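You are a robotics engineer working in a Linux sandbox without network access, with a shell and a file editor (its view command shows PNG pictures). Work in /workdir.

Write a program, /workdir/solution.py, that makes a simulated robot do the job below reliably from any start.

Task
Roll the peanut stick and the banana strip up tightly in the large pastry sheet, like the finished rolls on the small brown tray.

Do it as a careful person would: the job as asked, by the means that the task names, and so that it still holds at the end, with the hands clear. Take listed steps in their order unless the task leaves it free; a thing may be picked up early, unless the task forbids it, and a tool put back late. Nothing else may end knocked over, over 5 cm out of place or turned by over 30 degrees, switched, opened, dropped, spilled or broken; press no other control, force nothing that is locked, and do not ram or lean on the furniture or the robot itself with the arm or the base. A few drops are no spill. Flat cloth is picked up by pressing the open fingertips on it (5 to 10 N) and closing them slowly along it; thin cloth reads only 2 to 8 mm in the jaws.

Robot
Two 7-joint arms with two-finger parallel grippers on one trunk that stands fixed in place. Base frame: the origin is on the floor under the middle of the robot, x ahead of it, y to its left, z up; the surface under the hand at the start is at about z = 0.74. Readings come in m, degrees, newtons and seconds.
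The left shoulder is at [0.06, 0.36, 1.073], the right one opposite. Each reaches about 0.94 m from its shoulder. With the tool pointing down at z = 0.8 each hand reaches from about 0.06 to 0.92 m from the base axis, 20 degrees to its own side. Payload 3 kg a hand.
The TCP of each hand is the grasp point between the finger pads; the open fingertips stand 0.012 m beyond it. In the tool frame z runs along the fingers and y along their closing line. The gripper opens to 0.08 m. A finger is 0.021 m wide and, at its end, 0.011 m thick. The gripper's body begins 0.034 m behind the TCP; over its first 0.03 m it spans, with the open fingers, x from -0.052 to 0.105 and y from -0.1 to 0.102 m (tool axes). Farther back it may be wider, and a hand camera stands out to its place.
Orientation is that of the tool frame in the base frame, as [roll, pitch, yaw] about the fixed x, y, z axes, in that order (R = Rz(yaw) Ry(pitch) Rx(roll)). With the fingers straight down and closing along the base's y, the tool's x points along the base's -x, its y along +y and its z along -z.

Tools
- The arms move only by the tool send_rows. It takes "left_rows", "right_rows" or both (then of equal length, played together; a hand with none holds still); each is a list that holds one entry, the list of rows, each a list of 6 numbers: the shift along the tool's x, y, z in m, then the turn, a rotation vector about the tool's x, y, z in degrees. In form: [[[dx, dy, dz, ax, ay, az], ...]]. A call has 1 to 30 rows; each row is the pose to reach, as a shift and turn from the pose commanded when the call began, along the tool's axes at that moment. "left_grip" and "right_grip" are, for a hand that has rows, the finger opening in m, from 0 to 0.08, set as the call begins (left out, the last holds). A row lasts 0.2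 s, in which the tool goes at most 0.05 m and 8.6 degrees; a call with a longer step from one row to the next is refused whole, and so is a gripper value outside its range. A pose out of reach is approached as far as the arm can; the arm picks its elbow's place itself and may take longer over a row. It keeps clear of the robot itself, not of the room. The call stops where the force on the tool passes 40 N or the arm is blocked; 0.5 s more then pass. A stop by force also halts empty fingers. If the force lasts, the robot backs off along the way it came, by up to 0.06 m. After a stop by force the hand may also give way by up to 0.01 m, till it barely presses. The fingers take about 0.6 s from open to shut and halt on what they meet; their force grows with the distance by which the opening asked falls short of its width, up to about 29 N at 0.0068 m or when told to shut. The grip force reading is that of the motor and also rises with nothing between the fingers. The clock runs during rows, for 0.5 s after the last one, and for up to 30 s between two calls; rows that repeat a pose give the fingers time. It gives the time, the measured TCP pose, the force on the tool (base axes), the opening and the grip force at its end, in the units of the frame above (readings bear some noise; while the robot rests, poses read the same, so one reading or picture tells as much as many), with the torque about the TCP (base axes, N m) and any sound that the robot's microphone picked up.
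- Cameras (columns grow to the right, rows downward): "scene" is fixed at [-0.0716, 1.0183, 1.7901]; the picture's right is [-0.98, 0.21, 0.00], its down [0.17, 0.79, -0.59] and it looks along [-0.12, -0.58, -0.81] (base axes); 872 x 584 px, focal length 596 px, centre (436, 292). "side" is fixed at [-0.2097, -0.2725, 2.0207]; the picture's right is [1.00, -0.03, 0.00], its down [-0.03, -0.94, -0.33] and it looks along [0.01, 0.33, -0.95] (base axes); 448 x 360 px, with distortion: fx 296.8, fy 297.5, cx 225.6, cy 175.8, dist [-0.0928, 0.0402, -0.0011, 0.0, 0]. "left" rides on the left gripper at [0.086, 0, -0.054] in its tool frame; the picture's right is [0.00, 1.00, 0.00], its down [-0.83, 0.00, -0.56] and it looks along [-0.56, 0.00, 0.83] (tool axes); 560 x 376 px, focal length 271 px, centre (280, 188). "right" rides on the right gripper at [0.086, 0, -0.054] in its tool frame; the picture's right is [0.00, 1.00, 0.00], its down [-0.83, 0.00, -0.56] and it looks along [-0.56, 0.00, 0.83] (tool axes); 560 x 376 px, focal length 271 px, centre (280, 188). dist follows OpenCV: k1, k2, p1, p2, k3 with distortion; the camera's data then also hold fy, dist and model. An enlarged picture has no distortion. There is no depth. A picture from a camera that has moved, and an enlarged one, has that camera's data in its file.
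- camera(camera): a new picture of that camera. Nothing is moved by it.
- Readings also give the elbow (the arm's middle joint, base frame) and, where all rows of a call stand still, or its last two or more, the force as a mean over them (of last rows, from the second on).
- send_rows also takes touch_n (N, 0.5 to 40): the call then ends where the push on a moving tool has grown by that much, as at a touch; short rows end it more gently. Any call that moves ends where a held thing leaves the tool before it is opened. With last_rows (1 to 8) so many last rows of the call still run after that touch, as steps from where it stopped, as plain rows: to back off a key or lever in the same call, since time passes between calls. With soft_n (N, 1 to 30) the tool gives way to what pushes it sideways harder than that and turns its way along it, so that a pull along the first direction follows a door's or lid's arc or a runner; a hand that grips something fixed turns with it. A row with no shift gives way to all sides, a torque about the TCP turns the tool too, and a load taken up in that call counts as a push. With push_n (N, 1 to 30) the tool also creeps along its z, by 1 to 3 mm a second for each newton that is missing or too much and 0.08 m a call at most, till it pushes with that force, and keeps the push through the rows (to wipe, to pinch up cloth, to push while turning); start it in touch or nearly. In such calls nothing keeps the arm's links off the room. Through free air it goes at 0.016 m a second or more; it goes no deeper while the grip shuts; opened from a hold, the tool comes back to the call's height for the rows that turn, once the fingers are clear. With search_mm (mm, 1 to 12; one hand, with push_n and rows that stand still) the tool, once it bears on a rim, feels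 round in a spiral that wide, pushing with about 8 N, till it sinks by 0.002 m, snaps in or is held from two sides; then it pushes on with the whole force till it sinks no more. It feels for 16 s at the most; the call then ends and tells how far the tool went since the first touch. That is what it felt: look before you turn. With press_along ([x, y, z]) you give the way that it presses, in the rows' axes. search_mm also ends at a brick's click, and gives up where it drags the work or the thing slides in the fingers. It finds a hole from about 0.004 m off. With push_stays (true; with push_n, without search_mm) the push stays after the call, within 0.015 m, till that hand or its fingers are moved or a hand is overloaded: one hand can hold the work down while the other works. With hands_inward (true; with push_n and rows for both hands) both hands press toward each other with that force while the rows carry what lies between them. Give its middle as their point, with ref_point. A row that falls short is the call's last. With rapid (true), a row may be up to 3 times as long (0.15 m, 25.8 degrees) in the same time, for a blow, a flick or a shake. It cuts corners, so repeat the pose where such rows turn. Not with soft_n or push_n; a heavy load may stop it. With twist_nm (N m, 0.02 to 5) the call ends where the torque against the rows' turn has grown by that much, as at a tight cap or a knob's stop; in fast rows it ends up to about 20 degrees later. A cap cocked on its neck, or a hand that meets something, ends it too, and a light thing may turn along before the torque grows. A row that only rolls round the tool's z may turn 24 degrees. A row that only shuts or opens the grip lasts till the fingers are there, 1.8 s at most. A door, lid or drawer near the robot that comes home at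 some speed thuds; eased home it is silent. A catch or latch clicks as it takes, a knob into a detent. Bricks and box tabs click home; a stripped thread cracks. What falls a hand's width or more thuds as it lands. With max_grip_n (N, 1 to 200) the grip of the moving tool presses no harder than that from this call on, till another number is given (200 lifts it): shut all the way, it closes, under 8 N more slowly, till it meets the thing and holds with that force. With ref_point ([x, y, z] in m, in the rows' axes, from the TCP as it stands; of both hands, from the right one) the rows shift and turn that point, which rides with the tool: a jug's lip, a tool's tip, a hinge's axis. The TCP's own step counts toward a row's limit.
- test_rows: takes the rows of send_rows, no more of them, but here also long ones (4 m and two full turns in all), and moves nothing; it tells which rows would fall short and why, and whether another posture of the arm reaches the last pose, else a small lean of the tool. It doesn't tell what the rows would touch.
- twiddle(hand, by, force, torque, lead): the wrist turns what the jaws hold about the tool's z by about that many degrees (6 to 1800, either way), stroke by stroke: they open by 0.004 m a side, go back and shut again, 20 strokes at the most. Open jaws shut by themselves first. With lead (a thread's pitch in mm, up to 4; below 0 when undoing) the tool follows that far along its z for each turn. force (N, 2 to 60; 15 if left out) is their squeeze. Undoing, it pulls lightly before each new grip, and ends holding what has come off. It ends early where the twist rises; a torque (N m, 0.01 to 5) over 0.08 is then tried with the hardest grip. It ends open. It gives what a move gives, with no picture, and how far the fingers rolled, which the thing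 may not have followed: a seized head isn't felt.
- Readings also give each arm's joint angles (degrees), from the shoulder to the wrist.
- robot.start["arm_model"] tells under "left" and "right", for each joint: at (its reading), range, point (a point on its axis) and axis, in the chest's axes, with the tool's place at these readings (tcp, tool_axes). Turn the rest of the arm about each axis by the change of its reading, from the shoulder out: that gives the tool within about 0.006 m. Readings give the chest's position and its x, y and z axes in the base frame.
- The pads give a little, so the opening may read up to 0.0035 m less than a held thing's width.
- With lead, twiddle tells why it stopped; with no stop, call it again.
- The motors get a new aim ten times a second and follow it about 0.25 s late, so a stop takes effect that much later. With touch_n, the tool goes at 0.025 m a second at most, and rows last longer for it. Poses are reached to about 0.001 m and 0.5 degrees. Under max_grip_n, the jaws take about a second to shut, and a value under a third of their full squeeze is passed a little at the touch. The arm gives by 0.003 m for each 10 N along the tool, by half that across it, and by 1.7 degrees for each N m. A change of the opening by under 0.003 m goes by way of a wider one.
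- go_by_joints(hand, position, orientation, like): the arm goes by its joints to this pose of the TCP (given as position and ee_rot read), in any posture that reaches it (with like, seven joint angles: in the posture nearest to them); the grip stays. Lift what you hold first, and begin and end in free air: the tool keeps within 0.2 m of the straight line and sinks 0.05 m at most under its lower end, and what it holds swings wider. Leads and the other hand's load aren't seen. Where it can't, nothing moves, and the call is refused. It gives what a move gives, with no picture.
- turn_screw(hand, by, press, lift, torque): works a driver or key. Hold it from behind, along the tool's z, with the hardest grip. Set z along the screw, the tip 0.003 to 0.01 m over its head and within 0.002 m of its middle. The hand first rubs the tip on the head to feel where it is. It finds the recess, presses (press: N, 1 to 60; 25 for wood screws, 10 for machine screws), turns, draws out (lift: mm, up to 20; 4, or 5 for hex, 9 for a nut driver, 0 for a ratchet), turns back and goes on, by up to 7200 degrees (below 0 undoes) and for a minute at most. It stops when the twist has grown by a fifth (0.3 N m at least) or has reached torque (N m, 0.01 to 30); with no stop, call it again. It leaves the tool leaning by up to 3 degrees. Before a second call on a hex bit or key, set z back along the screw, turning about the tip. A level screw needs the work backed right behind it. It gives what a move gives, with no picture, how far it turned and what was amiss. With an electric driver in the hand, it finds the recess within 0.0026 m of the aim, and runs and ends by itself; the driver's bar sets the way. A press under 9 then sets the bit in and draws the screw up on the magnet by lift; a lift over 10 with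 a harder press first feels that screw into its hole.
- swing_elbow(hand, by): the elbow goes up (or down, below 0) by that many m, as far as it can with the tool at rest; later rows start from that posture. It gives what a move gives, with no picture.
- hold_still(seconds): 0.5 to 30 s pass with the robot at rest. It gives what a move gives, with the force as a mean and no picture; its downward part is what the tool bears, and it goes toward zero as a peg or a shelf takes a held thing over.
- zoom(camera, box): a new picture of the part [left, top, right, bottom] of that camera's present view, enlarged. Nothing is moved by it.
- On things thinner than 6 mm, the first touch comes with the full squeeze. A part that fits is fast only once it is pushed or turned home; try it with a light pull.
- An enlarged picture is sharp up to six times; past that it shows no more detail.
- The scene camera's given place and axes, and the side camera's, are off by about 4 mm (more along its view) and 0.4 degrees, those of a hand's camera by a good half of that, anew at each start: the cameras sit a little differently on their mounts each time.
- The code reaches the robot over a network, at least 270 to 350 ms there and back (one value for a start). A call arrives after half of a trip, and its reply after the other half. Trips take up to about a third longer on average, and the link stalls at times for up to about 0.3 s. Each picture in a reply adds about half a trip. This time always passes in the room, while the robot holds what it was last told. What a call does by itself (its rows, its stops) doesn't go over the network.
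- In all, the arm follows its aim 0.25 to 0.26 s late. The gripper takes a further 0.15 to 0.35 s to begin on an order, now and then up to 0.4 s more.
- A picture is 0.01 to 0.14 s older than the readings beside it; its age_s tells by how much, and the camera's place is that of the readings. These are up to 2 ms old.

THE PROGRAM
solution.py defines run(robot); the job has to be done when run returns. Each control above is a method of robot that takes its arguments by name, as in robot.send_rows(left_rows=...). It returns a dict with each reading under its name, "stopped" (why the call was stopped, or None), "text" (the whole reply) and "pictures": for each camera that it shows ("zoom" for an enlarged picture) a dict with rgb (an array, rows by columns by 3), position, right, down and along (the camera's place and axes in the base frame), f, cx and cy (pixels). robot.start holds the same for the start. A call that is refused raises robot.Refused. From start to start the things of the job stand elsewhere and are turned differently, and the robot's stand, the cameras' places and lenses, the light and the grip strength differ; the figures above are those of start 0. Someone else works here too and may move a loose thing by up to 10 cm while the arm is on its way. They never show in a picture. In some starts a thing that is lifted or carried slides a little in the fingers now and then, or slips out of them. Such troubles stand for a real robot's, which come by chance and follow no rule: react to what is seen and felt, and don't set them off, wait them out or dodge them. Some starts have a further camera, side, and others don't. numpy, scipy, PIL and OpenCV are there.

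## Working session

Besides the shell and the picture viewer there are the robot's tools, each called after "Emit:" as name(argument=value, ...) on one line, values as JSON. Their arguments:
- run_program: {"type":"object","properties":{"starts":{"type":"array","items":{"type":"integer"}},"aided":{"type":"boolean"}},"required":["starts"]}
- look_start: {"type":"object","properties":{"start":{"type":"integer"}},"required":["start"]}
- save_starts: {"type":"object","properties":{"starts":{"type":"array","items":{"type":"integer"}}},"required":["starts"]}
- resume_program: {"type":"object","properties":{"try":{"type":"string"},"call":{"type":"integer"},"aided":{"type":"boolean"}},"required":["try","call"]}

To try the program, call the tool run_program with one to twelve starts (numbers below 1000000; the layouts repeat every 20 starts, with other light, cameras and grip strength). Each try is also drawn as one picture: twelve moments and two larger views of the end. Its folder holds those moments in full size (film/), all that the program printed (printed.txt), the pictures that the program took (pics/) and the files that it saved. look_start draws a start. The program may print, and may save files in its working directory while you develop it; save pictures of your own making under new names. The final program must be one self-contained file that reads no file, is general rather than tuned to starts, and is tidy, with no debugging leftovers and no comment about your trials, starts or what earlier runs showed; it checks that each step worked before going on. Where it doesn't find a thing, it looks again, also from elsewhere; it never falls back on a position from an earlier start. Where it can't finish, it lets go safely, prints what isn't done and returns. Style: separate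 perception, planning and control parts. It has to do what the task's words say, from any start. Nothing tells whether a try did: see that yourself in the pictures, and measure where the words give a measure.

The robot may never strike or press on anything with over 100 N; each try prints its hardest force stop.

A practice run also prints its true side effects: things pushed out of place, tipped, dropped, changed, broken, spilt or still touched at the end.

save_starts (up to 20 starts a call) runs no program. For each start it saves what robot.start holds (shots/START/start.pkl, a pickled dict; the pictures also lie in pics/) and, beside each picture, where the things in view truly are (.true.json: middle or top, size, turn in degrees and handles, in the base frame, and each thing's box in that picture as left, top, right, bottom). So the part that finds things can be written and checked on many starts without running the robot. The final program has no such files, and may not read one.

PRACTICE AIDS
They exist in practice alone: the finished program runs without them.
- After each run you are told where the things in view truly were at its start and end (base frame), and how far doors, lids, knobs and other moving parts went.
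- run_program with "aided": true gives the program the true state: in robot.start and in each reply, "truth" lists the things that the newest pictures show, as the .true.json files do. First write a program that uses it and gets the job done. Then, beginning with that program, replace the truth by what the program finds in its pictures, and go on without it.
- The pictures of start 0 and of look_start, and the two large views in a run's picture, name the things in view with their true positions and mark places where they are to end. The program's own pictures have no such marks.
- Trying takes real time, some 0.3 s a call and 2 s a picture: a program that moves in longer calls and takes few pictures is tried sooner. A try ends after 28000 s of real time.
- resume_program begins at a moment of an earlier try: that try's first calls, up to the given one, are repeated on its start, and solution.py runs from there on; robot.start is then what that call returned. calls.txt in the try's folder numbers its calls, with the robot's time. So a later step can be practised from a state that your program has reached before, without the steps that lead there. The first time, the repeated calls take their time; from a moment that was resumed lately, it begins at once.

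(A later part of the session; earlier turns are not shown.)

```bash
cd /workdir && wc -l dev/main.py dev/hook.py && cat dev/main.py
```

```text
  762 dev/main.py
   93 dev/hook.py
  855 total
"""Roll the peanut stick and the banana strip up tightly in the large pastry sheet.

The limp sheet is taken by an edge that stands out over the rim of the board. The hands slide the sheet till its
far edge does so, lay the fillings side by side on it and wind the far flap round them. Then they slide it back,
wind the near flap taut round the bundle and smooth the seam down.

Work on the board is planned in the board's frame: u away from the robot, v to its left, z up from the board's top.
Lengths are in metres, angles in degrees.
"""
from dataclasses import dataclass

import cv2
import numpy as np
from scipy import ndimage
from scipy.optimize import least_squares
from scipy.spatial.transform import Rotation

HANDS = {'left': 1, 'right': -1}
FAR, NEAR = 1, -1
PEANUT, BANANA = 'peanut stick', 'banana strip'

TABLE = 0.74
BOARD_HALF = np.array([0.11, 0.14])
BOARD_THICKNESS = 0.016
SHEET_SIDE = 0.17
STICK_LENGTH, STICK_WIDTH = 0.12, 0.016

SHOULDERS = {'left': np.array([0.06, 0.36]), 'right': np.array([0.06, -0.36])}
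FINGERTIP = 0.012               # from the TCP to the ends of the fingers
OPEN = 0.08


class GiveUp(Exception):
    """A step could not be done."""


# ---------------------------------------------------------------------------------------------------- geometry

def turn(axis, degrees):
    return Rotation.from_euler(axis, degrees, degrees=True).as_matrix()


def pointing_down(yaw):
    return turn('z', yaw) @ np.diag([-1.0, 1.0, -1.0])


def line_angle(degrees):
    """The angle of a line without a direction, between -90 and 90."""
    return (degrees + 90) % 180 - 90


class Board:
    """The board's frame."""

    def __init__(self, x, y, yaw):
        self.origin = np.array([x, y, TABLE + BOARD_THICKNESS])
        self.yaw, self.axes = yaw, turn('z', yaw)

    def to_base(self, points):
        return self.origin + np.asarray(points, float) @ self.axes.T

    def from_base(self, points):
        return (np.asarray(points, float) - self.origin) @ self.axes

    def tip(self, hand, u, v, z, tilt=0.0, yaw=0.0):
        """The pose with the fingertips at (u, v, z), closing along u, and with the hand's camera outboard."""
        axes = self.axes @ turn('z', yaw) @ turn('y', tilt) @ pointing_down(-90 * HANDS[hand])
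        return self.to_base([u, v, z]) - FINGERTIP * axes[:, 2], axes


# -------------------------------------------------------------------------------------------------- perception

# Colours as (log red/green, log green/blue), less those of the table's wood in the same camera.
PALETTE = {'wood': (0.0, 0.0), PEANUT: (0.24, 0.18), BANANA: (-0.11, 0.18), 'dish': (-0.05, -0.22),
           'tray': (0.35, -0.06), 'sheet': (-0.23, -0.23), 'board': (-0.41, -1.0)}
BEVEL = 0.0008                  # the board's rounded rim shows this much inside its true one


class View:
    """A hand camera's picture with its geometry. mount is the error of the camera's seat: shift and turn."""

    def __init__(self, picture, mount=np.zeros(6), wood=None):
        self.picture, self.wood = picture, wood
        axes = np.array([picture['right'], picture['down'], picture['along']], float).T
        self.position = np.array(picture['position'], float) + axes @ mount[:3]
        self.axes = axes @ Rotation.from_rotvec(mount[3:]).as_matrix()
        self.focal, self.centre = picture['f'], np.array([picture['cx'], picture['cy']]) - 0.5

    def pixels(self, points):
        local = (np.asarray(points) - self.position) @ self.axes
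        return self.centre + self.focal * local[..., :2] / np.maximum(local[..., 2:], 1e-3)

    def on_plane(self, pixels, z):
        rays = (np.asarray(pixels) - self.centre) / self.focal @ self.axes[:, :2].T + self.axes[:, 2]
        return self.position + rays * (z - self.position[2]) / np.minimum(rays[..., 2:], -1e-3)

    def colours(self, points):
        """The colours at a grid of points; NaN outside the picture."""
        at = self.pixels(points).astype(np.float32)
        return cv2.remap(self.picture['rgb'].astype(np.float32), at[..., 0], at[..., 1], cv2.INTER_LINEAR,
                         borderValue=(np.nan,) * 3)

    def tints(self, points):
        return chroma(self.colours(points)) - self.wood


def chroma(rgb):
    logs = np.log(rgb + 4.0)
    return logs[..., :2] - logs[..., 1:]


def blueness(rgb):
    return (rgb[..., 2] - rgb[..., 0]) / (rgb[..., 2] + rgb[..., 0] + 10.0)


def wood_chroma(pictures):
    samples = np.concatenate([chroma(picture['rgb'][::4, ::4]).reshape(-1, 2) for picture in pictures])
    brown = samples[(samples[:, 0] > 0.1) & (samples[:, 0] < 0.5) & (samples[:, 1] > 0.22)]
    if len(brown) < 500:
        raise GiveUp('the table is not in view')
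    return np.median(brown, axis=0)


def shares(tints):
    """How far each tint belongs to each thing of the palette, from 0 to 1."""
    distance = np.nan_to_num((tints[..., None, :] - np.array(list(PALETTE.values()))) ** 2 @ [1.0, 0.6], nan=9.0)
    weight = np.exp(-np.minimum(distance / 0.006, 60))
    weight /= weight.sum(-1, keepdims=True) + np.exp(-10)
    return dict(zip(PALETTE, np.moveaxis(weight.astype(np.float32), -1, 0)))


def rough_board(view):
    """The board, as the blue patch of its size with something pale on it; None if there is none."""
    rgb = view.picture['rgb'].astype(np.float32)
    blue = ndimage.binary_opening(blueness(rgb) > 0.2, iterations=2)
    patches, _ = ndimage.label(ndimage.binary_dilation(blue, iterations=4))
    for patch in np.argsort(-np.bincount(patches[blue]))[:3]:
        pixels = np.argwhere(blue & (patches == patch))[:, ::-1]
        if len(pixels) < 500:
            break
        points = view.on_plane(pixels, TABLE + BOARD_THICKNESS)[:, :2]
        (x, y), size, angle = cv2.minAreaRect(points.astype(np.float32))
        if np.abs(np.sort(size) - 2 * BOARD_HALF).max() > 0.035:
            continue
        board = Board(x, y, line_angle(angle if size[0] < size[1] else angle + 90))
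        u, v = np.meshgrid(*np.linspace(-BOARD_HALF, BOARD_HALF, 20).T)
        if np.mean(blueness(view.colours(board.to_base(np.dstack([u, v, 0 * u])))) < 0) > 0.05:
            return board
    return None


def rim_points(view, board, reach):
    """Rows of (column, row, axis, sign): where blue meets wood, within reach of the rims that face from the camera."""
    found = []
    eye = board.from_base(view.position)
    across = np.arange(-reach, reach, 0.0002)
    for axis, sign in ((0, 1), (0, -1), (1, 1), (1, -1)):
        if sign * eye[axis] > BOARD_HALF[axis] - 0.003:
            continue
        along = np.arange(0.012 - BOARD_HALF[1 - axis], BOARD_HALF[1 - axis] - 0.012, 0.005)
        grid = np.zeros((len(along), len(across), 3))
        grid[..., axis] = sign * (BOARD_HALF[axis] + across)
        grid[..., 1 - axis] = along[:, None]
        points = board.to_base(grid)
        for line, rgb in zip(points, view.colours(points)):
            if np.isnan(rgb).any() or blueness(rgb[:8].mean(0)) < 0.15 or blueness(rgb[-8:].mean(0)) > -0.1:
                continue
            level = rgb[:, 2] - rgb[:, 0]
            share = (level - level[-8:].mean()) / (level[:8].mean() - level[-8:].mean())
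            rim = np.argmax(share < 0.5)
            if rim > 8 and np.mean(share[:rim] > 0.7) > 0.6 and np.mean(share[rim:] < 0.3) > 0.6:
                found.append([*view.pixels(line[rim - 1:rim + 1].mean(0)), axis, sign])
    return np.array(found).reshape(-1, 4)


def rim_errors(view, board, points):
    local = board.from_base(view.on_plane(points[:, :2], board.origin[2]))
    axis, sign = points[:, 2].astype(int), points[:, 3]
    return sign * local[np.arange(len(local)), axis] - BOARD_HALF[axis] + BEVEL


def fit_board(shots, board, mounts, free_mounts=False):
    """Fit the board to its rims in shots [(hand, picture)], and the cameras' mounts too if they are free.

    Returns the board and the mounts; the board is None if the pictures don't show it near where it was.
    """
    play = np.array([0.002, 0.002, 0.003, 0.004, 0.004, 0.004])

    def unpack(x):
        fitted = dict(zip(HANDS, x[3:].reshape(2, 6) * play)) if free_mounts else mounts
        return Board(x[0] / 1000, x[1] / 1000, x[2]), fitted

    def residuals(x, rims):
        trial, seats = unpack(x)
        errors = [rim_errors(View(picture, seats[hand]), trial, rim) for (hand, picture), rim in zip(shots, rims)]
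        return np.r_[np.concatenate(errors) * 1000, x[3:] * 0.7]

    x = np.r_[board.origin[:2] * 1000, board.yaw, np.zeros(12 if free_mounts else 0)]
    for reach in (0.022, 0.008, 0.005):
        rims = [rim_points(View(picture, mounts[hand]), board, reach) for hand, picture in shots]
        axes = np.concatenate(rims)[:, 2]
        if min(np.sum(axes == 0), np.sum(axes == 1)) < 10:
            return None, mounts
        fit = least_squares(residuals, x, args=(rims,), loss='soft_l1', f_scale=0.5)
        x = fit.x
        board, mounts = unpack(x)
    return (board if np.median(np.abs(fit.fun)) < 0.8 else None), mounts


@dataclass
class Stick:
    middle: np.ndarray          # x, y, z in the base frame
    yaw: float


def find_stick(view, board, name, around, radius):
    """The best bar of this filling's colour and size within radius of a point; None if there is none."""
    cell = radius / 130
    x, y = np.meshgrid(*[c + np.arange(-radius, radius, cell) for c in around[:2]])
    points = np.dstack([x, y, np.full_like(x, TABLE + 0.002 + STICK_WIDTH / 2)])
    on_board = (np.abs(board.from_base(points)[..., :2]) < BOARD_HALF).all(-1)
    points[on_board, 2] = board.origin[2] + 0.001 + STICK_WIDTH / 2
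    share = shares(view.tints(points))
    evidence = share[name] - 0.5 * ndimage.uniform_filter(share['tray'], int(0.03 / cell))

    span = np.arange(-int(0.08 / cell), int(0.08 / cell) + 1) * cell
    dx, dy = np.meshgrid(span, span)
    score, peak, yaw = 0.4, None, None
    for angle in np.radians(np.arange(0, 180, 6)):
        along, across = np.abs(dx * np.cos(angle) + dy * np.sin(angle)), np.abs(dy * np.cos(angle) - dx * np.sin(angle))
        core = (along < STICK_LENGTH / 2 - 0.002) & (across < 0.006)
        rim = (along < STICK_LENGTH / 2 + 0.018) & (across < 0.02) & ((along > STICK_LENGTH / 2 + 0.008) | (across > 0.014))
        match = (cv2.filter2D(evidence, -1, core / core.sum(), borderType=cv2.BORDER_CONSTANT)
                 - cv2.filter2D(share[name], -1, rim / rim.sum(), borderType=cv2.BORDER_CONSTANT))
        if match.max() > score:
            score, peak, yaw = match.max(), np.unravel_index(match.argmax(), match.shape), angle
    if peak is None:
        return None

    middle = points[peak].copy()
    spots = view.on_plane(view.pixels(points[share[name] > 0.5]), middle[2])
    for _ in range(3):
        axes = turn('z', np.degrees(yaw))
        along, across, _ = ((spots - middle) @ axes).T
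        own = (np.abs(along) < STICK_LENGTH / 2 + 0.01) & (np.abs(across) < 0.012)
        slope, offset = np.polyfit(along[own], across[own], 1)
        middle += axes @ [np.percentile(along[own], [1, 99]).mean(), offset, 0]
        yaw += np.arctan(slope)
    return Stick(middle, np.degrees(yaw))


class Pastry:
    """The outline of the pastry from above at height z, each half from the camera on its own side."""

    def __init__(self, views, board, z=0.0005):
        self.u, self.v = np.arange(-0.15, 0.15, 0.0005), np.arange(-0.135, 0.135, 0.001)
        u, v = np.meshgrid(self.u, self.v)
        points = board.to_base(np.dstack([u, v, np.full_like(u, z)]))
        tints = np.where((v > 0)[..., None], views['left'].tints(points), views['right'].tints(points))
        share = shares(tints)
        beneath = np.where((v > 0)[..., None], *[
            board.from_base(views[hand].on_plane(views[hand].pixels(points), board.origin[2])) for hand in HANDS])
        over_board = (np.abs(beneath[..., :2]) < BOARD_HALF - 0.003).all(-1)
        covered = np.where(over_board, tints[..., 1] > -0.52, share['sheet'] > 0.5)
        covered = ndimage.binary_opening(ndimage.binary_closing(covered, np.ones((1, 5))), np.ones((4, 8)))
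        patches, count = ndimage.label(covered)
        if not count:
            raise GiveUp('the pastry sheet is not on the board')
        self.mask = patches == np.bincount(patches[covered & over_board], minlength=1).argmax()
        self.filling = {name: share[name] * self.mask for name in (PEANUT, BANANA)}
        self.middle = float(v[self.mask].mean())

    def reach(self, side, v, spread=0.008):
        """How far along u the pastry reaches to this side, about v."""
        rows = self.mask[np.abs(self.v - v) < spread]
        ends = [side * np.max(side * self.u[row]) for row in rows if row.any()]
        if not ends:
            raise GiveUp('the edge of the pastry sheet is not to be seen')
        return float(np.median(ends))

    def sides(self, u, spread=0.008):
        """The v of the pastry's right and left edges, about u."""
        columns = self.mask.T[np.abs(self.u - u) < spread]
        ends = [self.v[column][[0, -1]] for column in columns if column.any()]
        if not ends:
            raise GiveUp('the sides of the pastry sheet are not to be seen')
        return np.median(ends, axis=0)

    def edge(self, side):
        """The far or near edge: the v of its middle, and its u where each hand works."""
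        v = float(self.sides(self.reach(side, self.middle) - side * PRESS_INSET).mean())
        return Edge(v, {hand: self.reach(side, v + sign * HAND_SPAN) for hand, sign in HANDS.items()})

    def bare(self, name):
        """The share of this filling's top that is to be seen."""
        return float(self.filling[name].sum()) * 0.0005 * 0.001 / (STICK_LENGTH * STICK_WIDTH)


@dataclass
class Edge:
    v: float
    u: dict

    def overhangs(self, side):
        return np.array([side * u - BOARD_HALF[0] for u in self.u.values()])


class Eyes:
    """The two hand cameras, with what has been learnt of their mounts and colours."""

    def __init__(self, robot):
        self.robot = robot
        self.mounts = {hand: np.zeros(6) for hand in HANDS}
        self.wood = {hand: None for hand in HANDS}

    def look(self, hand):
        return View(self.robot.camera(camera=hand)['pictures'][hand], self.mounts[hand], self.wood[hand])

    def calibrate(self, shots, board):
        """Learn mounts and colours from shots of the board from several sides. Returns the board, or None."""
        board, mounts = fit_board(shots, board, self.mounts, free_mounts=True)
        if board is not None:
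            self.mounts = mounts
            self.wood = {hand: wood_chroma([picture for who, picture in shots if who == hand]) for hand in HANDS}
        return board


# ---------------------------------------------------------------------------------------------------- planning

HAND_SPAN = 0.068               # from the middle of the sheet to each hand
PRESS_INSET = 0.027             # from the edge to the fingertips that slide the sheet
< truncated lines 336-468 >
...irst in range(0, len(next(iter(paths.values()))), 30):
            call = dict(options)
            for hand, path in paths.items():
                start, start_axes = self.aim[hand]
                call[hand + '_rows'] = [[[*(start_axes.T @ (position - start)).tolist(),
                                          *Rotation.from_matrix(start_axes.T @ axes).as_rotvec(degrees=True).tolist()]
                                         for position, axes in path[first:first + 30]]]
                if grip is not None:
                    call[hand + '_grip'] = float(grip)
                self.aim[hand] = path[first:first + 30][-1]
            self.state = self.robot.send_rows(**call)
            if self.state['stopped']:
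                self.aim.update({hand: self.pose(hand) for hand in goals})
                return False
        return all([self.take_stock(hand) for hand in goals])

    def take_stock(self, hand):
        """Go on from where the hand truly is. Returns whether that is where it was sent."""
        (position, axes), (wanted, wanted_axes) = self.pose(hand), self.aim[hand]
        askew = np.degrees(Rotation.from_matrix(axes.T @ wanted_axes).magnitude()) > 2.0
        self.aim[hand] = position, axes if askew else wanted_axes
        return not askew and np.linalg.norm(position - wanted) < 0.012

    def stay(self, hands, grip=None, hold=0, **options):
        return self.move({hand: [self.aim[hand]] for hand in hands}, grip, hold=hold, **options)

    def rise(self, hands, by, step=0.015):
        return self.move({hand: [(self.aim[hand][0] + [0, 0, by], self.aim[hand][1])] for hand in hands}, step=step)

    def spread_elbow(self, hand, pose):
        """Go to pose with the elbow swung outward, which keeps the forearms apart when the hands work side by side."""
        angles = Rotation.from_matrix(pose[1]).as_euler('xyz', degrees=True)
        try:
            self.state = self.robot.go_by_joints(hand=hand, position=pose[0].tolist(), orientation=angles.tolist(),
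                                                 like=self.ELBOW_OUT)
            _, y, z = self.state[hand + '_elbow']
            if z > self.ELBOW_HEIGHT + 0.03 and HANDS[hand] * y > SHOULDERS['left'][1]:
                self.state = self.robot.swing_elbow(hand=hand, by=self.ELBOW_HEIGHT - z)
            self.aim[hand] = self.pose(hand)
        except self.robot.Refused:
            self.aim[hand] = self.pose(hand)
            self.move({hand: [pose]})


# ----------------------------------------------------------------------------------------------------- the job

class Job:
    def __init__(self, robot):
        self.arms, self.eyes = Arms(robot), Eyes(robot)
        self.board = None

    def do(self):
        self.find_board()
        self.lay_fillings()
        self.wind(FAR)
        self.firm_bundle()
        self.wind(NEAR)
        self.firm_roll()

    def withdraw(self):
        """Let go, and take both hands up and aside."""
        arms = self.arms
        for hand in HANDS:
            if arms.aim[hand][0][2] < TABLE + 0.1:
                arms.stay([hand], min(OPEN, arms.opening(hand) + 0.008), hold=2)
                arms.rise([hand], 0.08)
        arms.move({hand: [rest_pose(hand)] for hand in HANDS}, OPEN)

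    # Looking

    def find_board(self):
        """Find the board, and calibrate both cameras on its rim."""
        for _ in range(3):
            board = self.search_board()
            shots = []
            for hand, sign in HANDS.items():
                self.arms.move({other: [rest_pose(other)] for other in HANDS if other != hand})
                aside = board.tip(hand, 0.05, sign * 0.17, 0.15)
                self.arms.spread_elbow(hand, aside)
                for distance, heading, pitch in ((0.30, 0, 80), (0.24, -90 * sign, 70)):
                    self.arms.move({hand: [camera_pose(board.origin, distance, board.yaw + heading, pitch)]})
                    shots.append((hand, self.eyes.look(hand).picture))
                self.arms.move({hand: [aside]})
            self.arms.move(both_hands(board, 0.0, [(0.07, 0.11, 0)], span=0.105))
            shots += [(hand, self.eyes.look(hand).picture) for hand in HANDS]
            self.board = self.eyes.calibrate(shots, board)
            if self.board is not None:
                return
        raise GiveUp('the rim of the pastry board could not be measured')

    def search_board(self):
        for x, shift, z in ((0.5, 0.0, 1.03), (0.45, 0.15, 1.12), (0.45, -0.15, 1.12), (0.65, 0.0, 1.12)):
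            self.arms.move({hand: [(np.array([x, sign * 0.33 + shift, z]), rest_pose(hand)[1])]
                            for hand, sign in HANDS.items()}, OPEN)
            for hand in HANDS:
                board = rough_board(self.eyes.look(hand))
                if board is not None:
                    return board
        raise GiveUp('the pastry board was not found')

    def survey(self, u):
        """Views of the board from both hands above u. The board's frame follows, should it have been moved."""
        for _ in range(2):
            self.arms.move(both_hands(self.board, 0.0, [(u, 0.11, 0)], span=0.105), OPEN)
            views = {hand: self.eyes.look(hand) for hand in HANDS}
            board, _ = fit_board([(hand, view.picture) for hand, view in views.items()], self.board, self.eyes.mounts)
            if board is None:
                self.board = self.search_board()
            else:
                self.board = board
                return views
        raise GiveUp('the pastry board was lost from sight')

    def search_stick(self, name):
        """Look for a filling beside the board, on it, and then further round."""
        for hand, u, v in (('left', 0.0, 0.42), ('right', 0.0, -0.2), ('left', 0.15, 0.6), ('left', 0.15, 0.25)):
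            sign = HANDS[hand]
            position = np.array([0.48 + u, self.board.origin[1] + v, 1.02])
            self.arms.move({other: [(position, rest_pose(hand)[1]) if other == hand else rest_pose(other, 0.42)]
                            for other in HANDS}, OPEN)
            stick = find_stick(self.eyes.look(hand), self.board, name, position - [0, sign * 0.15, 0], 0.36)
            if stick is not None:
                return stick
        raise GiveUp(f'the {name} was not found')

    # Sliding the sheet

    def slide_out(self, side):
        """Slide the sheet till its far or near edge stands out over the rim. Returns that edge and the last views."""
        for _ in range(6):
            views = self.survey(side * 0.07)
            edge = Pastry(views, self.board).edge(side)
            overhangs = edge.overhangs(side)
            if OVERHANG_RANGE[0] < overhangs.min() and overhangs.max() < OVERHANG_RANGE[1]:
                return edge, views
            self.drag(slide_plan(edge, side), step=0.001 if side == FAR else 0.002)
        raise GiveUp("the sheet's edge could not be brought out over the board's rim")

    def drag(self, plan, step):
        arms = self.arms

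        def poses(end, z):
            return {hand: [self.board.tip(hand, *way[end][:2], z, yaw=way[end][2])] for hand, way in plan.items()}

        arms.move(poses(0, 0.04), 0.0)
        if arms.move(poses(0, 0.004), step=0.012) and arms.stay(HANDS, hold=5, push_n=8):
            goals = poses(1, 0.0)
            for hand, [(position, _)] in goals.items():
                position[2] = arms.aim[hand][0][2]
            arms.move(goals, step=step, push_n=8)
        arms.rise(HANDS, 0.03)

    # Laying the fillings

    def lay_fillings(self):
        """Lay both fillings on the sheet, along its far edge, and push them together."""
        edge, _ = self.slide_out(FAR)
        u = np.mean(list(edge.u.values())) - INNER_FLAP - STICK_WIDTH
        self.lay(PEANUT, u - LAY_GAP, edge.v)
        self.lay(BANANA, u + LAY_GAP, edge.v)
        width = self.squeeze(u, edge.v, opening=0.068, force=8, z=0.0045)
        if not 0.027 < width < 0.037:
            raise GiveUp('the fillings do not lie side by side on the sheet')

    def lay(self, name, u, v):
        stick = self.search_stick(name)
        for _ in range(6):
            hand = fetching_hand(stick)
            if self.pick(hand, name, stick):
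                self.put(hand, u, v)
            self.arms.stay([hand], 0.027, hold=2)
            self.arms.rise([hand], 0.06, step=0.03)
            stick = find_stick(self.eyes.look(hand), self.board, name, self.arms.aim[hand][0], 0.16)
            stick = stick or self.search_stick(name)
            off = np.abs(self.board.from_base(stick.middle)[:2] - [u, v])
            if off[0] < 0.005 and off[1] < 0.008 and abs(line_angle(stick.yaw - self.board.yaw - 90)) < 8:
                return
        raise GiveUp(f'the {name} could not be laid on the sheet')

    def pick(self, hand, name, stick):
        """Take a filling where it is seen from right above. Returns whether it is in the jaws."""
        arms = self.arms
        arms.move({other: [rest_pose(other, 0.55 if other == 'left' else 0.42)] for other in HANDS if other != hand})
        for _ in range(4):
            arms.move({hand: [grasp_pose(hand, stick, above=0.075)]}, 0.027)
            expected, stick = stick, find_stick(self.eyes.look(hand), self.board, name, stick.middle, 0.16)
            if stick is None:
                return False
            if np.linalg.norm(stick.middle - expected.middle) < 0.015 and abs(line_angle(stick.yaw - expected.yaw)) < 10:
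                break
        else:
            return False
        if not arms.move({hand: [grasp_pose(hand, stick, above=0.022)]}, step=0.02):
            return False
        if not arms.move({hand: [grasp_pose(hand, stick)]}, step=0.003, touch_n=4):
            arms.rise([hand], 0.001)
        for _ in range(2):
            arms.stay([hand], 0.0, max_grip_n=12)
            if arms.opening(hand) < STICK_WIDTH + 0.002:
                return arms.opening(hand) > STICK_WIDTH - 0.005
            # The dish's rim is in the jaws too: grip above it.
            arms.stay([hand], 0.027, hold=2)
            arms.rise([hand], 0.004)
        return False

    def put(self, hand, u, v):
        """Carry the filling low to the sheet and lower it till it touches."""
        arms = self.arms
        above = self.board.tip(hand, u, v, 0.035)
        lifted = np.r_[arms.aim[hand][0][:2], above[0][2]], arms.aim[hand][1]
        if arms.move({hand: [lifted]}, step=0.015) and arms.move({hand: [above]}, step=0.03):
            if arms.move({hand: [self.board.tip(hand, u, v, 0.014)]}, step=0.01):
                arms.move({hand: [self.board.tip(hand, u, v, 0.003)]}, step=0.0015, touch_n=2.5)

    def squeeze(self, u, v, opening, force, z):
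        """Stroke down both sides of what lies at (u, v) and press it together. Returns its width."""
        arms, hand = self.arms, 'left' if self.board.origin[1] > 0 else 'right'
        arms.move({other: [self.board.tip(other, u, v + sign * 0.25, 0.11)] for other, sign in HANDS.items()
                   if other != hand})
        arms.move({hand: [self.board.tip(hand, u, v, 0.045)]}, opening)
        width = 0.0
        if arms.move({hand: [self.board.tip(hand, u, v, z)]}, step=0.01):
            arms.stay([hand], 0.0, max_grip_n=force)
            width = arms.opening(hand)
            arms.stay([hand], max(0.045, width + 0.01), hold=2)
        arms.rise([hand], 0.05)
        return width

    # Winding

    def wind(self, side):
        """Wind the far or near flap over the fillings."""
        for _ in range(4):
            edge, views = self.slide_out(side)
            foot = self.bundle_foot(side, views, edge)
            if self.take_edge(side, edge):
                self.carry_over(side, edge, foot)
                roll = Pastry(self.survey(foot - side * STICK_WIDTH), self.board, z=0.01)
                if all(side * (roll.reach(side, edge.v + along) - foot) < 0.015 for along in (-0.06, 0, 0.06)):
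                    return
        raise GiveUp(f"the {'far' if side == FAR else 'near'} flap of the sheet could not be wound round the fillings")

    def bundle_foot(self, side, views, edge):
        """The u at which the flap on this side leaves the board."""
        if side == NEAR:
            return Pastry(views, self.board, z=0.012).reach(FAR, edge.v, spread=0.04) - 2 * STICK_WIDTH - 0.003
        around = self.board.to_base([0.03, edge.v, 0])
        sticks = [find_stick(view, self.board, name, around, 0.12) for name in (PEANUT, BANANA) for view in views.values()]
        if None in sticks:
            raise GiveUp('the fillings are no longer on the sheet')
        return np.mean([self.board.from_base(stick.middle)[0] for stick in sticks]) + STICK_WIDTH

    def take_edge(self, side, edge):
        """Take the overhanging edge in both hands. Returns whether both hold it; if not, they let go again."""
        arms, scoop = self.arms, Scoop(side, edge.overhangs(side).mean())

        def go(waypoints, grip=None, **options):
            return arms.move(both_hands(self.board, edge.v, waypoints), grip, **options)

        above, beside = scoop.approach()
        go([above], scoop.opening)
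        if go([above]) and go([beside], step=0.012) and go(scoop.lift(), step=0.003):
            for opening, waypoint in scoop.closing():
                go([waypoint], opening, hold=0 if opening else 3, max_grip_n=200)
            if all(arms.opening(hand) > 0.0006 for hand in HANDS):
                return True
        go([scoop.waypoint(0.004, 0.004, 0.012)], 0.012, step=0.004)
        go([scoop.waypoint(scoop.reach + 0.012, z, 0.012) for z in (0.004, 0.04)], step=0.006)
        return False

    def carry_over(self, side, edge, foot):
        """Carry the held edge over the bundle, let it go, and stroke it out as the fingers leave."""
        arms, arc = self.arms, winding_arc(side, np.mean(list(edge.u.values())), foot)
        arms.move(both_hands(self.board, edge.v, arc), step=0.007, swing=4)
        arms.stay(HANDS, 0.008)
        u, z, tilt = arc[-1]
        arms.move(both_hands(self.board, edge.v, [(u - side * 0.012, z + 0.002, tilt), (u - side * 0.02, 0.055, 0)]),
                  step=0.006)

    def firm_bundle(self):
        """Stroke the inner flap down round the fillings."""
        bundle = Pastry(self.survey(0.04), self.board, z=0.012)
        v = bundle.edge(NEAR).v
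        self.squeeze(bundle.reach(FAR, v, spread=0.04) - STICK_WIDTH - 0.003, v, opening=0.048, force=8, z=0.0045)

    def firm_roll(self):
        """Stroke the seam down and press the roll together."""
        roll = Pastry(self.survey(-0.03), self.board, z=0.012)
        near = roll.reach(NEAR, roll.middle, spread=0.04)
        self.squeeze(near + STICK_WIDTH + 0.003, roll.middle, opening=0.05, force=10, z=0.006)


def run(robot):
    job = Job(robot)
    try:
        job.do()
    except (GiveUp, robot.Refused) as reason:
        print(f'The roll is not finished: {reason}.')
    job.withdraw()
```

```bash
cd /workdir && cat dev/hook.py; ls runs | tail -20
```

```text
# ======================= dev only
import os, pickle, functools, time as _time, traceback
START = int(os.getcwd().split('start')[-1].split('_')[0]) if '_start' in os.getcwd() else 0
_log = open('log.txt', 'a') if '_start' in os.getcwd() else None
np.set_printoptions(precision=1, suppress=True, linewidth=200)
G = {}; TRUTH = {}; COUNT = [0]
def log(*a): print(f"[{G['job'].arms.state['t']:.0f}]" if 'job' in G else '', *a, file=_log, flush=True)
def _fk(model,q):
    R=np.eye(3); t=np.zeros(3); pts=[]; axs=[]
    for p,a,q0,qi in zip(model['point'],model['axis'],model['at'],q):
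        p=R@np.array(p)+t; a=R@np.array(a); pts.append(p); axs.append(a)
        Q=Rotation.from_rotvec(a/np.linalg.norm(a)*np.radians(qi-q0)).as_matrix(); R=Q@R; t=Q@(t-p)+p
    return np.array(pts),np.array(axs)
def gap(arms):
    out=[]
    for h,k in HANDS.items():
        P,A=_fk(arms.robot.start['arm_model'][h],arms.state[h+'_joint angles']); out.append(P[5]-k*0.09*A[5])
    return round(float(np.linalg.norm(out[0]-out[1])),3)
def _look(self, hand):
    reply=self.robot.camera(camera=hand); pic=reply['pictures'][hand]
    for t in reply.get('truth', []): TRUTH[t['name']]=t
    COUNT[0]+=1; B=G['job'].board
    pickle.dump(dict(pic=pic,hand=hand,tag=G.get('tag'),truth=dict(TRUTH),mount=self.mounts[hand],wood=self.wood[hand],board=None if B is None else (*B.origin[:2],B.yaw)),open(f"v{COUNT[0]:02d}_{G.get('tag')}_{hand}.pkl",'wb'))
    return View(pic,self.mounts[hand],self.wood[hand])
Eyes.look=_look
def fmt(x):
    if isinstance(x,Edge): return f"Edge(v {x.v*1e3:.1f} u {[round(float(u)*1e3,1) for u in x.u.values()]})"
    if isinstance(x,Stick): return f"Stick({x.middle*1e3} {x.yaw:.1f})"
    if isinstance(x,Board): return f"Board({x.origin[:2]*1e3} {x.yaw:.2f})"
    if isinstance(x,(float,np.floating)): return f"{x*1e3:.1f}"
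    if isinstance(x,tuple): return '('+', '.join(map(fmt,x))+')'
    if isinstance(x,(str,int,bool,np.bool_)) or x is None: return str(x)
    return '.'
def true():
    B=G['job'].board
    if B is None or not TRUTH: return ''
    s=''
    try:
        c=B.from_base(TRUTH['large pastry sheet']['corners']); s+=f" sheet u{np.round(c[:,0]*1e3)} v{c[:,1].mean()*1e3:.0f}"
        for n in (PEANUT,BANANA): s+=f" {n[0]}{np.round(B.from_base(TRUTH[n]['centre'])*1e3)}"
    except KeyError: pass
    return s
def trace(cls,name,tag=False,after=None):
    f=getattr(cls,name)
    @functools.wraps(f)
    def g(self,*a,**k):
        old=G.get('tag')
        if tag: G['tag']=name.replace('_','')+(str(a[0])[:2].replace('-1','N') if a and isinstance(a[0],(int,str)) else '')
        r=f(self,*a,**k); G['tag']=old
        log(name,*map(fmt,a),'->',fmt(r),after(self,*a) if after else '')
        return r
    setattr(cls,name,g)
_W=lambda j,*a: f"w {j.arms.opening('left')} {j.arms.opening('right')} gap {gap(j.arms)}"
for n in ('find_board',): trace(Job,n,True,lambda j: f"{fmt(j.board)} true {TRUTH.get('blue pastry board',{}).get('centre')} {TRUTH.get('blue pastry board',{}).get('yaw')} mounts {[m*1e3 for m in j.eyes.mounts.values()]} wood {[m*100 for m in j.eyes.wood.values()]}")
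for n in ('search_board','search_stick','slide_out','lay','firm_bundle','firm_roll','wind'): trace(Job,n,True)
trace(Job,'survey',after=lambda j,u: fmt(j.board)+true())
trace(Job,'bundle_foot'); trace(Pastry,'edge')
for n in ('pick','put','take_edge','carry_over','squeeze'): trace(Job,n,after=_W)
_fs=find_stick
def find_stick(view,board,name,around,radius):
    r=_fs(view,board,name,around,radius); t=TRUTH.get(name)
    log('   find',name,fmt(r),'' if r is None or t is None else f"err {(r.middle-t['centre'])*1e3} {line_angle(r.yaw-t['yaw']):.1f}"); return r
_mv=Arms.move
def _move(self,goals,*a,**k):
    r=_mv(self,goals,*a,**k); s=self.state
    if not r: log('   MOVE FAILED',s['stopped'],[(h,(self.pose(h)[0]-g[-1][0])*1e3) for h,g in goals.items()],k)
    if 'push_n' in k: log('   push',[(G['job'].board.from_base(self.pose(h)[0])*1e3-[0,0,12],s[h+'_force']) for h in goals],'gap',gap(self))
    if 'lean' in s['text']: log('   LEAN',[l for l in s['text'].split('\n') if 'lean' in l])
    if gap(self)<0.14: log('   GAP',gap(self))
    return r
Arms.move=_move
def endviews(job,name,u,v=0.0):
    A=job.arms; B=job.board
    A.move({h:[camera_pose(B.to_base([u,v+k*0.085,0.01]),0.24,B.yaw-90*k,14)] for h,k in HANDS.items()},OPEN)
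    for h,k in HANDS.items():
        p,R=A.pose(h); d=(B.to_base([u,v+k*0.07,0.013])-(p+R@[0.086,0,-0.054]))@np.array([R[:,1],R@[-0.8265,0,-0.5629],R@[-0.5629,0,0.8265]]).T
        c=np.array([280,188])+271.3*d[:2]/d[2]; w=271.3*0.055/d[2]
        rgb=A.robot.zoom(camera=h,box=[int(c[0]-w),int(c[1]-w*0.67),int(c[0]+w),int(c[1]+w*0.67)])['pictures']['zoom']['rgb']
        COUNT[0]+=1; cv2.imwrite(f'x{COUNT[0]:02d}_{name}{h[0]}.png',rgb[::-1,::-1,::-1])
def run(robot):
    job=G['job']=Job(robot)
    try: job.do()
    except (GiveUp, robot.Refused) as reason: log('GIVEUP',reason); print('GIVEUP',reason)
    except Exception: log(traceback.format_exc()); print('CRASH')
    job.withdraw()
    try:
        G['tag']='end'; views=job.survey(-0.03); P=Pastry(views,job.board,z=0.012)
        w=np.array([[P.reach(s,P.middle+a,0.004) for a in np.linspace(-0.075,0.075,11)] for s in (NEAR,FAR)])*1e3
        log('END widths',w[1]-w[0],'bare',P.bare(PEANUT),P.bare(BANANA))
        endviews(job,'end',np.median(w.mean(0))/1e3,P.middle)
    except Exception: log(traceback.format_exc())
019_start218
019_start219
020_start301
020_start306
020_start309
020_start310
020_start311
020_start312
020_start401
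020_start406
020_start409
020_start410
020_start411
020_start412
021_start501
021_start506
021_start510
021_start511
021_start512
021_start518
```

```bash
cd /workdir && sed -n 330,472p dev/main.py
```

```text
HAND_SPAN = 0.068               # from the middle of the sheet to each hand
PRESS_INSET = 0.027             # from the edge to the fingertips that slide the sheet
OVERHANG = 0.010                # of the edge that is to be taken, and the least and most that will do
OVERHANG_RANGE = (0.0065, 0.014)
BITE = 0.011                    # of the edge in the jaws
INNER_FLAP = 0.064              # from the far edge to the fillings
LAY_GAP = 0.017                 # from the middle of the pair to each filling, as they are laid down
SCOOP_TILT = {FAR: 15.0, NEAR: 20.0}
BUNDLE_HEIGHT = {FAR: 0.0175, NEAR: 0.0195}
TAUT = {FAR: 0.003, NEAR: 0.006}    # how far the flap is drawn beyond its length


def rest_pose(hand, aside=0.33):
    return np.array([0.5, HANDS[hand] * aside, 1.03]), pointing_down(-90 * HANDS[hand])


def camera_pose(target, distance, heading, pitch):
    """The pose from which the hand's camera looks at target, along heading and pitch below the horizon."""
    axes = turn('z', heading) @ turn('y', pitch - 56) @ pointing_down(0)
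    sight = turn('z', heading) @ turn('y', pitch) @ [1, 0, 0]
    return np.asarray(target) - distance * sight - axes @ [0.086, 0, -0.054], axes


def both_hands(board, v, waypoints, span=HAND_SPAN):
    """Both hands' poses for waypoints (u, z, tilt), either side of v."""
    return {hand: [board.tip(hand, u, v + sign * span, z, tilt) for u, z, tilt in waypoints]
            for hand, sign in HANDS.items()}


def slide_plan(edge, side):
    """For each hand, where it presses and where it draws to, as (u, v, yaw), to square the edge out over the rim."""
    skew = np.arctan2(edge.u['right'] - edge.u['left'], 2 * HAND_SPAN)
    plan = {}
    for hand, sign in HANDS.items():
        start = edge.u[hand] - side * PRESS_INSET
        way = side * (BOARD_HALF[0] + OVERHANG) - edge.u[hand]
        way += np.clip(way, -0.0015, 0.0015)
        plan[hand] = ((start, edge.v + sign * HAND_SPAN, np.degrees(skew)),
                      (start + way, edge.v + sign * HAND_SPAN / np.cos(skew), 0.0))
    return plan


class Scoop:
    """The way of the outer finger up under an overhanging edge, and of the inner one toward it."""

    DEPTH, LIFT = 0.007, 0.003

    def __init__(self, side, overhang):
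        self.side, self.tilt = side, SCOOP_TILT[side]
        self.opening = (self.DEPTH + self.LIFT) / np.sin(np.radians(self.tilt))
        self.reach = overhang - self.DEPTH * np.tan(np.radians(self.tilt))

    def waypoint(self, out, z, opening):
        """(u, z, tilt) of the hand whose outer fingertip is so far out from the rim."""
        tilt = np.radians(self.tilt)
        return (self.side * (BOARD_HALF[0] + out - np.cos(tilt) * opening / 2), z + np.sin(tilt) * opening / 2,
                self.side * self.tilt)

    def approach(self):
        return [self.waypoint(self.reach + 0.006, z, self.opening) for z in (0.04, -self.DEPTH)]

    def lift(self):
        stations = ((max(self.reach - 0.001, 0.003), -self.DEPTH), (max(self.reach - 0.003, 0.003), -0.003),
                    (0.002, self.LIFT))
        return [self.waypoint(out, z, self.opening) for out, z in stations]

    def closing(self):
        """(opening, waypoint) in small steps, so that the outer finger stays under the edge."""
        openings = np.linspace(self.opening, 0, int(np.ceil(self.opening / 0.009)) + 1)[1:]
        return [(opening, self.waypoint(max(-0.006, -0.002 - 0.004 * i), self.LIFT, opening))
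                for i, opening in enumerate(openings)]


def winding_arc(side, edge_u, foot_u):
    """Waypoints that carry the edge up and over the bundle, whose foot is at foot_u, and draw the flap taut."""
    height, lean = BUNDLE_HEIGHT[side], -side * 25.0
    flap = abs(edge_u - foot_u) - BITE
    radius = flap - height + 0.003
    rise = [(foot_u + side * 0.85 * flap * np.cos(angle), 0.85 * flap * np.sin(angle), side * tilt)
            for angle, tilt in zip(np.radians([25, 45, 65]), (15, 10, 5))]
    over = [(foot_u - side * slack * radius * np.sin(angle), height + slack * radius * np.cos(angle), lean * part)
            for angle, slack, part in zip(np.radians([0, 25, 50, 70]), (0.9, 0.92, 0.95, 1.0), (0, 0.3, 0.6, 0.9))]
    return rise + over + [(foot_u - side * (radius + TAUT[side]), height + 0.005, lean)]


def fetching_hand(stick):
    """The hand on the stick's side, unless the stick lies too near that shoulder."""
    near, other = sorted(HANDS, key=lambda hand: np.linalg.norm(stick.middle[:2] - SHOULDERS[hand]))
    cramped = np.linalg.norm(stick.middle[:2] - SHOULDERS[near]) < 0.31
    return other if cramped and np.linalg.norm(stick.middle[:2] - SHOULDERS[other]) < 0.82 else near


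def grasp_pose(hand, stick, above=0.0):
    """Jaws across the stick, with the fingertips a little under its middle."""
    outboard = -90 * HANDS[hand]
    return stick.middle + [0, 0, FINGERTIP - 0.003 + above], pointing_down(outboard + line_angle(stick.yaw - outboard))


# ----------------------------------------------------------------------------------------------------- control

class Arms:
    """Moves the hands to poses (position, axes) in the base frame."""

    ELBOW_OUT = [-35, 60, 68, 120, -72, 58, -15]
    ELBOW_HEIGHT = 1.17

    def __init__(self, robot):
        self.robot, self.state = robot, robot.start
        self.aim = {hand: self.pose(hand) for hand in HANDS}

    def pose(self, hand):
        turned = Rotation.from_euler('xyz', self.state[hand + '_ee_rot'], degrees=True)
        return np.array(self.state[hand + '_position'], float), turned.as_matrix()

    def opening(self, hand):
        return self.state[hand + '_grip_width']

    def path(self, goals, step, swing):
        """Poses row by row through each hand's goals, the hands keeping pace."""
        paths = {hand: [self.aim[hand]] for hand in goals}
        for poses in zip(*goals.values()):
            legs = {hand: (position - paths[hand][-1][0], Rotation.from_matrix(paths[hand][-1][1].T @ axes).as_rotvec())
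                    for hand, (position, axes) in zip(goals, poses)}
            rows = max(max(np.linalg.norm(shift) / step, np.degrees(np.linalg.norm(spin)) / swing)
                       for shift, spin in legs.values())
            for hand, (shift, spin) in legs.items():
                position, axes = paths[hand][-1]
                paths[hand] += [(position + shift * part, axes @ Rotation.from_rotvec(spin * part).as_matrix())
                                for part in np.linspace(0, 1, int(rows) + 2)[1:]]
        return {hand: path[1:] for hand, path in paths.items()}

    def move(self, goals, grip=None, step=0.045, swing=8.0, hold=0, **options):
        """Go through goals {hand: [poses]}. Returns whether the hands got there without being stopped."""
        paths = {hand: path + path[-1:] * hold for hand, path in self.path(goals, step, swing).items()}
        for first in range(0, len(next(iter(paths.values()))), 30):
            call = dict(options)
            for hand, path in paths.items():
                start, start_axes = self.aim[hand]
                call[hand + '_rows'] = [[[*(start_axes.T @ (position - start)).tolist(),
                                          *Rotation.from_matrix(start_axes.T @ axes).as_rotvec(degrees=True).tolist()]
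                                         for position, axes in path[first:first + 30]]]
                if grip is not None:
                    call[hand + '_grip'] = float(grip)
```

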